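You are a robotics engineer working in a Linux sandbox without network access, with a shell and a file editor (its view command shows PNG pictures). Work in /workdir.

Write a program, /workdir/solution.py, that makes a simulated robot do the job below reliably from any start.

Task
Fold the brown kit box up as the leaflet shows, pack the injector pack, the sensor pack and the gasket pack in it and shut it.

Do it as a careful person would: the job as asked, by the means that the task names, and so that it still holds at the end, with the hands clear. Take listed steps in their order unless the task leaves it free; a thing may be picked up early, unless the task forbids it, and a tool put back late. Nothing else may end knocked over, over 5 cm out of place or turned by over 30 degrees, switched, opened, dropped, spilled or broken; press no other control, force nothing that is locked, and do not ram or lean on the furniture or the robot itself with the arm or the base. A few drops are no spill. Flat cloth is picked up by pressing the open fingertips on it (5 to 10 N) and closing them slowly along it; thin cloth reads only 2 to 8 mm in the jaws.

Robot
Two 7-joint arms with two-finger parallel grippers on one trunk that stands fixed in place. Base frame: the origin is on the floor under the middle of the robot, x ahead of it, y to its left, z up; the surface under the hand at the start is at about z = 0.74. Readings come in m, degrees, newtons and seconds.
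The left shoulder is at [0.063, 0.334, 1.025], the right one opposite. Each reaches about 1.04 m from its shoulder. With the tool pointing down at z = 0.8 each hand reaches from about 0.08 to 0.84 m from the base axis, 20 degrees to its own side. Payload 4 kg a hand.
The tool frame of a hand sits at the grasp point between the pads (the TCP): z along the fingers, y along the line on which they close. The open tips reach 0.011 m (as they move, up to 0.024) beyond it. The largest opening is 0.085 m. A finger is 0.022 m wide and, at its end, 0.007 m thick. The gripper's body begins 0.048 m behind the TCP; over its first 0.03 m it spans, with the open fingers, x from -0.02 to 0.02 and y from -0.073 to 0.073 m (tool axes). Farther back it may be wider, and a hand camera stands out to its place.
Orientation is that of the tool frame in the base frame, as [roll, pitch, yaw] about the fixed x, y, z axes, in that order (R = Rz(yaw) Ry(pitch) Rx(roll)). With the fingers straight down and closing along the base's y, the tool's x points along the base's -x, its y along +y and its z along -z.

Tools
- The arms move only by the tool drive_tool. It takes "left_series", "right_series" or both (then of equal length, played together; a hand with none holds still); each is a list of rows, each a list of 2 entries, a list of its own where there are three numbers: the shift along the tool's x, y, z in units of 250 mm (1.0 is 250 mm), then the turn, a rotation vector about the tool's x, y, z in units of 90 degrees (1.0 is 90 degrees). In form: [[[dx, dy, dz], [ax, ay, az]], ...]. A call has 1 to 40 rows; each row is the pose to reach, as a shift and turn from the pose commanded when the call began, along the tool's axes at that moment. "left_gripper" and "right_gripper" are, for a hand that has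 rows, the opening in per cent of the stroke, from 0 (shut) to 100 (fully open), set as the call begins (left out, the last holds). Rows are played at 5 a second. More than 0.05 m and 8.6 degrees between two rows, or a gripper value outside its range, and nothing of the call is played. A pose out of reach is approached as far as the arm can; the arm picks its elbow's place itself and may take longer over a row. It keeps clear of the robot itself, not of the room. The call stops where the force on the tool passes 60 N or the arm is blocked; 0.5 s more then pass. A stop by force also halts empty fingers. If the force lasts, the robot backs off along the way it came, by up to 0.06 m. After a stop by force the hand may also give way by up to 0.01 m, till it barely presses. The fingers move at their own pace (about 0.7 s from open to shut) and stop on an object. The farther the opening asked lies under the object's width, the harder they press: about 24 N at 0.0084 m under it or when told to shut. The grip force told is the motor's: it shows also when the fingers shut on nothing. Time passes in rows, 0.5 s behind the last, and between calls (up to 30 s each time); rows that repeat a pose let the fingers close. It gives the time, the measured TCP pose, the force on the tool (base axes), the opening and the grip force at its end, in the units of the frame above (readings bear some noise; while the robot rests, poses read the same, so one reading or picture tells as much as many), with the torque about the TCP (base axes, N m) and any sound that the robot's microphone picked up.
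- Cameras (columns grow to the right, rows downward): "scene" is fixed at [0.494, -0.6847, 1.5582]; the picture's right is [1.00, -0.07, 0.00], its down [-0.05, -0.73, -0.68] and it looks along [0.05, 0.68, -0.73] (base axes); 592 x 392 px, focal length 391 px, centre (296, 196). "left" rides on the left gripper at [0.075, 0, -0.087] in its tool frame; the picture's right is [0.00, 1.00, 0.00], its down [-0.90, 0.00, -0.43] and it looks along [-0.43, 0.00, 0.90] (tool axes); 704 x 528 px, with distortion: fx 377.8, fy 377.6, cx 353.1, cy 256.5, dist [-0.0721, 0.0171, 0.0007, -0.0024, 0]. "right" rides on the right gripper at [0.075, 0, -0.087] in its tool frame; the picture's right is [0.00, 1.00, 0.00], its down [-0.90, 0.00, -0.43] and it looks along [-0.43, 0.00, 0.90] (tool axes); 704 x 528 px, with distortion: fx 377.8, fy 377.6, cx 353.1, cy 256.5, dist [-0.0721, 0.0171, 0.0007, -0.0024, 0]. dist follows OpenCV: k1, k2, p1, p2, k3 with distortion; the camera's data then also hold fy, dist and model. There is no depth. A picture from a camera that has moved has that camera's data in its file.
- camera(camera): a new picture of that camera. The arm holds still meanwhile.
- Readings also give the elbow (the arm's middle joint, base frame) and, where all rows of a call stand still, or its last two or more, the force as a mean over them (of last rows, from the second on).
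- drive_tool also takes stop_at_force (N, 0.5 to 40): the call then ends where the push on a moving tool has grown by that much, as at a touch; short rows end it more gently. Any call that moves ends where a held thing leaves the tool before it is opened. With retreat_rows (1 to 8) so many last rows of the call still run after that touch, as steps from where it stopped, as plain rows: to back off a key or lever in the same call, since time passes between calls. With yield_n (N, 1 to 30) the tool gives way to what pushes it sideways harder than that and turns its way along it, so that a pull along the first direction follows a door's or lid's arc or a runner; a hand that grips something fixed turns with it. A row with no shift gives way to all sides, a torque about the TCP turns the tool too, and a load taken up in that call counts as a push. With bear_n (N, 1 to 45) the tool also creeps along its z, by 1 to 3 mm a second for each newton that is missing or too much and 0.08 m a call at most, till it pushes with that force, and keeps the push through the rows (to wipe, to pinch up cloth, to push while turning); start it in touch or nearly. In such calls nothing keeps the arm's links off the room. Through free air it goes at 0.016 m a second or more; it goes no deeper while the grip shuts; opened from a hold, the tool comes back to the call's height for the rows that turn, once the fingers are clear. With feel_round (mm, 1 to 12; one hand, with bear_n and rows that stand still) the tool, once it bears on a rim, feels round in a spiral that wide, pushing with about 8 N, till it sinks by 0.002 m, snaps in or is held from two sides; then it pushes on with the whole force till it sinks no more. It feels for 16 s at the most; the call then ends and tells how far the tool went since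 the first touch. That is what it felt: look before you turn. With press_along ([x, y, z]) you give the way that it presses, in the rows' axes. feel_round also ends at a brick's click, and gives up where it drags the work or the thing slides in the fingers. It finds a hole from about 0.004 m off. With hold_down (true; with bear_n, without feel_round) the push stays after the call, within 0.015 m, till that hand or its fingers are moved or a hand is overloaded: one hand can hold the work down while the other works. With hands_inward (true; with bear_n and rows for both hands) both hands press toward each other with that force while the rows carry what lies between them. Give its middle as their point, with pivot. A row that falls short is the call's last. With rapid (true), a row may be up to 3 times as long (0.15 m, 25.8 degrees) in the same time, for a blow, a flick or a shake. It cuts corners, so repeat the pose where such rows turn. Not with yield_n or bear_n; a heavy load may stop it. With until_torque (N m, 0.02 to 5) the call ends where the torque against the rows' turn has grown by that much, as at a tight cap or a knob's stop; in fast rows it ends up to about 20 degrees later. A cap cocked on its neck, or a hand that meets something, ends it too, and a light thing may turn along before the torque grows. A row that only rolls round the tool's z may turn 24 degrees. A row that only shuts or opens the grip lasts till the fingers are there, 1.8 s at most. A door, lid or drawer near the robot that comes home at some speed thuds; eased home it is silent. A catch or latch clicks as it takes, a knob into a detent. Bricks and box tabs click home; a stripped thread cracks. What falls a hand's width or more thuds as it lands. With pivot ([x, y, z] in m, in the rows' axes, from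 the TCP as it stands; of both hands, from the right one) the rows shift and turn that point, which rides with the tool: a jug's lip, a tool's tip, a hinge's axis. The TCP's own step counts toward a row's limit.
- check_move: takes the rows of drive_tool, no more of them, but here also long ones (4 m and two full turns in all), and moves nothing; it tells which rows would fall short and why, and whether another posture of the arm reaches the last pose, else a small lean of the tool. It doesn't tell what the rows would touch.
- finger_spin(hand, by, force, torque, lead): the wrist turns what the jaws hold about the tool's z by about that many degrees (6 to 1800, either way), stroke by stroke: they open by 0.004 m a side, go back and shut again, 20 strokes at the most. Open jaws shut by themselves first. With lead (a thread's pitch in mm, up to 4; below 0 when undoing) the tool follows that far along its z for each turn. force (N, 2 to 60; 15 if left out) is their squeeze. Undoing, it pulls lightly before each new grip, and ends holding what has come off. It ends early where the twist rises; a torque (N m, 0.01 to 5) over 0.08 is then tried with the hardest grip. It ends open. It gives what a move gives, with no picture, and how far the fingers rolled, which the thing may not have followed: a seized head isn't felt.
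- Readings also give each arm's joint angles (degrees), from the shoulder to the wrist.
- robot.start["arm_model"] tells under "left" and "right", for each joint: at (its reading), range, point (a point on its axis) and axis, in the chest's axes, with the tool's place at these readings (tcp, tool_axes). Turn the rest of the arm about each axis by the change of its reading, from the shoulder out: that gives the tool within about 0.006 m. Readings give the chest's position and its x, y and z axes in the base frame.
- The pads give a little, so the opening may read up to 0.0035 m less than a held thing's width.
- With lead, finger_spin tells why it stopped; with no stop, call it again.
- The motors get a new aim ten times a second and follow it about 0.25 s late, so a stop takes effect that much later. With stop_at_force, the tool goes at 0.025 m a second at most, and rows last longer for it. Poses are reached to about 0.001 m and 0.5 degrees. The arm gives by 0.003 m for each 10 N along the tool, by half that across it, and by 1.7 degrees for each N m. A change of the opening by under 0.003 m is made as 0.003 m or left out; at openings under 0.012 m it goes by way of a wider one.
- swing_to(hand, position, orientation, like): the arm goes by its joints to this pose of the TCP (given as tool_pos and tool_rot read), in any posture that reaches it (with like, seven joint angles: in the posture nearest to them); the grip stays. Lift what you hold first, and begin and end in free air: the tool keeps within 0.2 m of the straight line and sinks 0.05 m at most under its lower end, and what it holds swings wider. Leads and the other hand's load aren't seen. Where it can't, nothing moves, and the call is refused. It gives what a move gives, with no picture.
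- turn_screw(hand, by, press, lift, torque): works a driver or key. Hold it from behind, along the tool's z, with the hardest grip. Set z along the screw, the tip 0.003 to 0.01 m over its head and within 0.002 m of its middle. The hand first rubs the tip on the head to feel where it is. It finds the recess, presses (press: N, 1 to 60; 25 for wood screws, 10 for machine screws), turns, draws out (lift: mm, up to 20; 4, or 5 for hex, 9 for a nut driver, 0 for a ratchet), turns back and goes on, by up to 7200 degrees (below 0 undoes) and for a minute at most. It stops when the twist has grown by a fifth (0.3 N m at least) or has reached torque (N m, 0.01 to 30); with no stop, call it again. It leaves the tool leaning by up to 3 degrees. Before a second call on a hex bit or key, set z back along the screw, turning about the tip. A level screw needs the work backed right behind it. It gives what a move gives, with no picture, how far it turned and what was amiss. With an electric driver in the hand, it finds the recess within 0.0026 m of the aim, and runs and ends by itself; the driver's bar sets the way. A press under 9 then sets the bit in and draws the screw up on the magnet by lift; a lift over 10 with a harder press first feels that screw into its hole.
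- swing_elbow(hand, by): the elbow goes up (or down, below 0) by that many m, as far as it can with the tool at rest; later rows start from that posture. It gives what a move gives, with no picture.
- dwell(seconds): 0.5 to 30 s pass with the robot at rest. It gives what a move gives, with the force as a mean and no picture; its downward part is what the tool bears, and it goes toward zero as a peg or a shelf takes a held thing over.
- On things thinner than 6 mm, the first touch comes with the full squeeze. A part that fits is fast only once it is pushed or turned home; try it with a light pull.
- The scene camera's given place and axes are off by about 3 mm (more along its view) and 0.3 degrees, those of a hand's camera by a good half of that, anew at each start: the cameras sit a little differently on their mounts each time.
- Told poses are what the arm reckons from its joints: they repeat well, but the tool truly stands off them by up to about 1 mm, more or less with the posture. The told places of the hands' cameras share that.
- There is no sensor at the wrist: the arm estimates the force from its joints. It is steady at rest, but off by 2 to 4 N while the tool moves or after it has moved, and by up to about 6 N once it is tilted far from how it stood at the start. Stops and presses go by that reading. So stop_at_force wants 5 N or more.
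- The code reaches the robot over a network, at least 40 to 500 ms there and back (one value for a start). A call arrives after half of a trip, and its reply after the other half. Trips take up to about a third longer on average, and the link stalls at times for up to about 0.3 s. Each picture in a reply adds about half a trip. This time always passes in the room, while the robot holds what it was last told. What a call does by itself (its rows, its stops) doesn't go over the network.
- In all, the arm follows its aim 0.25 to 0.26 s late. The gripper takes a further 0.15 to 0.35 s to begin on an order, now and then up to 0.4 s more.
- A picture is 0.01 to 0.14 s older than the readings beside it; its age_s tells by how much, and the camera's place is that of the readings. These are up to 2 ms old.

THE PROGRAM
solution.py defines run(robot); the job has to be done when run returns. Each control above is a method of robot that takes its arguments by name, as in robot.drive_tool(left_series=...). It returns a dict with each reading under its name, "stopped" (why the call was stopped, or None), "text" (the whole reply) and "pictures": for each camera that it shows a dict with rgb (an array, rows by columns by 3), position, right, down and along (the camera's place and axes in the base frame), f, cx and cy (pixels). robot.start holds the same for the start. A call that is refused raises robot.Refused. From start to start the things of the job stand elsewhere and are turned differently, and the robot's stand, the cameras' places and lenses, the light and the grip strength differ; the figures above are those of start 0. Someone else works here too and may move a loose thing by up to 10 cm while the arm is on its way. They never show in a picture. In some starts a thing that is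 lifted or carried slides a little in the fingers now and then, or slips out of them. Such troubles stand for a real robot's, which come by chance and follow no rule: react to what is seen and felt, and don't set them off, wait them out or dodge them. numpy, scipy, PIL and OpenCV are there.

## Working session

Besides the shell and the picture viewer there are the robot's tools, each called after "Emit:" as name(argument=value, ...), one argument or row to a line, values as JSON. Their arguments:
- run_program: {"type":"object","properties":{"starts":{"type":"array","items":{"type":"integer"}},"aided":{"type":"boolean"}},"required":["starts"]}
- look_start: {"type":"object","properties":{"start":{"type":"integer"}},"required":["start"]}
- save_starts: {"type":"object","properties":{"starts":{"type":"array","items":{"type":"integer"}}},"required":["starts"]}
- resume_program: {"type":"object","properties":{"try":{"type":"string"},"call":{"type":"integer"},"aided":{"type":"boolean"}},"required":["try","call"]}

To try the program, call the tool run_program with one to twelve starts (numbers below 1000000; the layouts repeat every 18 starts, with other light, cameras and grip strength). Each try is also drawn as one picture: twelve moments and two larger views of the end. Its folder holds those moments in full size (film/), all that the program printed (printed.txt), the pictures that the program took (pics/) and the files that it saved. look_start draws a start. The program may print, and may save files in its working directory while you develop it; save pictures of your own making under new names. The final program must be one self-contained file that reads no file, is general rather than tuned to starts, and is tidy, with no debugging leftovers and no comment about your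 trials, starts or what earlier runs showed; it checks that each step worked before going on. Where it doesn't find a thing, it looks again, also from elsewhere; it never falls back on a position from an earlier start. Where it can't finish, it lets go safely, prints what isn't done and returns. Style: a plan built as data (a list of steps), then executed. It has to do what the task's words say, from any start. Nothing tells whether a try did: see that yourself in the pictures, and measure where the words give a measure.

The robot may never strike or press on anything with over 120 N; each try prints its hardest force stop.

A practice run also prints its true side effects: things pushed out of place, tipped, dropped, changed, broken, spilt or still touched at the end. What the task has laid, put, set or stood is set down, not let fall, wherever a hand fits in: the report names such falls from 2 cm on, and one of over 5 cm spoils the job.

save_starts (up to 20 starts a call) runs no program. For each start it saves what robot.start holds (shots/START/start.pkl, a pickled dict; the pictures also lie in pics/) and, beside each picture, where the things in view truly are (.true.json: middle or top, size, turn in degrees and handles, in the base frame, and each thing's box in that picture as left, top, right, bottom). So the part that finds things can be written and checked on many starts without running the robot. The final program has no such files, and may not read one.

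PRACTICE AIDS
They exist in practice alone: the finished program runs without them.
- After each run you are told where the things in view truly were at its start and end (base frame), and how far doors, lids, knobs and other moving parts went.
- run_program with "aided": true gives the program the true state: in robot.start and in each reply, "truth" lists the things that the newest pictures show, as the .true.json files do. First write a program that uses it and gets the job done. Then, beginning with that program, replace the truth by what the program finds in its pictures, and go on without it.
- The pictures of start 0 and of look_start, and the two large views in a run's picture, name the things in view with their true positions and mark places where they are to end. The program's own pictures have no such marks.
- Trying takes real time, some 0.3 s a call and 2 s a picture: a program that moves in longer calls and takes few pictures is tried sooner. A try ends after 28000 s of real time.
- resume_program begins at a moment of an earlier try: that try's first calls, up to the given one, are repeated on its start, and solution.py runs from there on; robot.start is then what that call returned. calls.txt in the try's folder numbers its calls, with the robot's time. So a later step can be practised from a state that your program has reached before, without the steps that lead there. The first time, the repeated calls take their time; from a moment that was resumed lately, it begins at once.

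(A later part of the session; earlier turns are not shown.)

```bash
cd /workdir && for r in runs/0[0-4]*; do if [ -f $r/solution.py ] && ! grep -q "truth" $r/solution.py; then echo "$r: $(wc -l < $r/solution.py) lines, $(wc -l < $r/calls.txt) calls: $(tail -1 $r/printed.txt | cut -c1-90)"; fi; done; cmp solution.py keep/final_074.py && echo final-in-place
```

```text
runs/003_start0: 39 lines, 25 calls: 
runs/004_start0: 38 lines, 18 calls: [0.4995, 0.15, 0.92] [179.8, 0.0, 45.0] 0.0
runs/037_start0: 217 lines, 19 calls: swing right t=48.7 [ 34.  32.  -7.  64.   4.  84. -40.] sw 5.1 [ 481.   -6. 1044.] []
final-in-place
```

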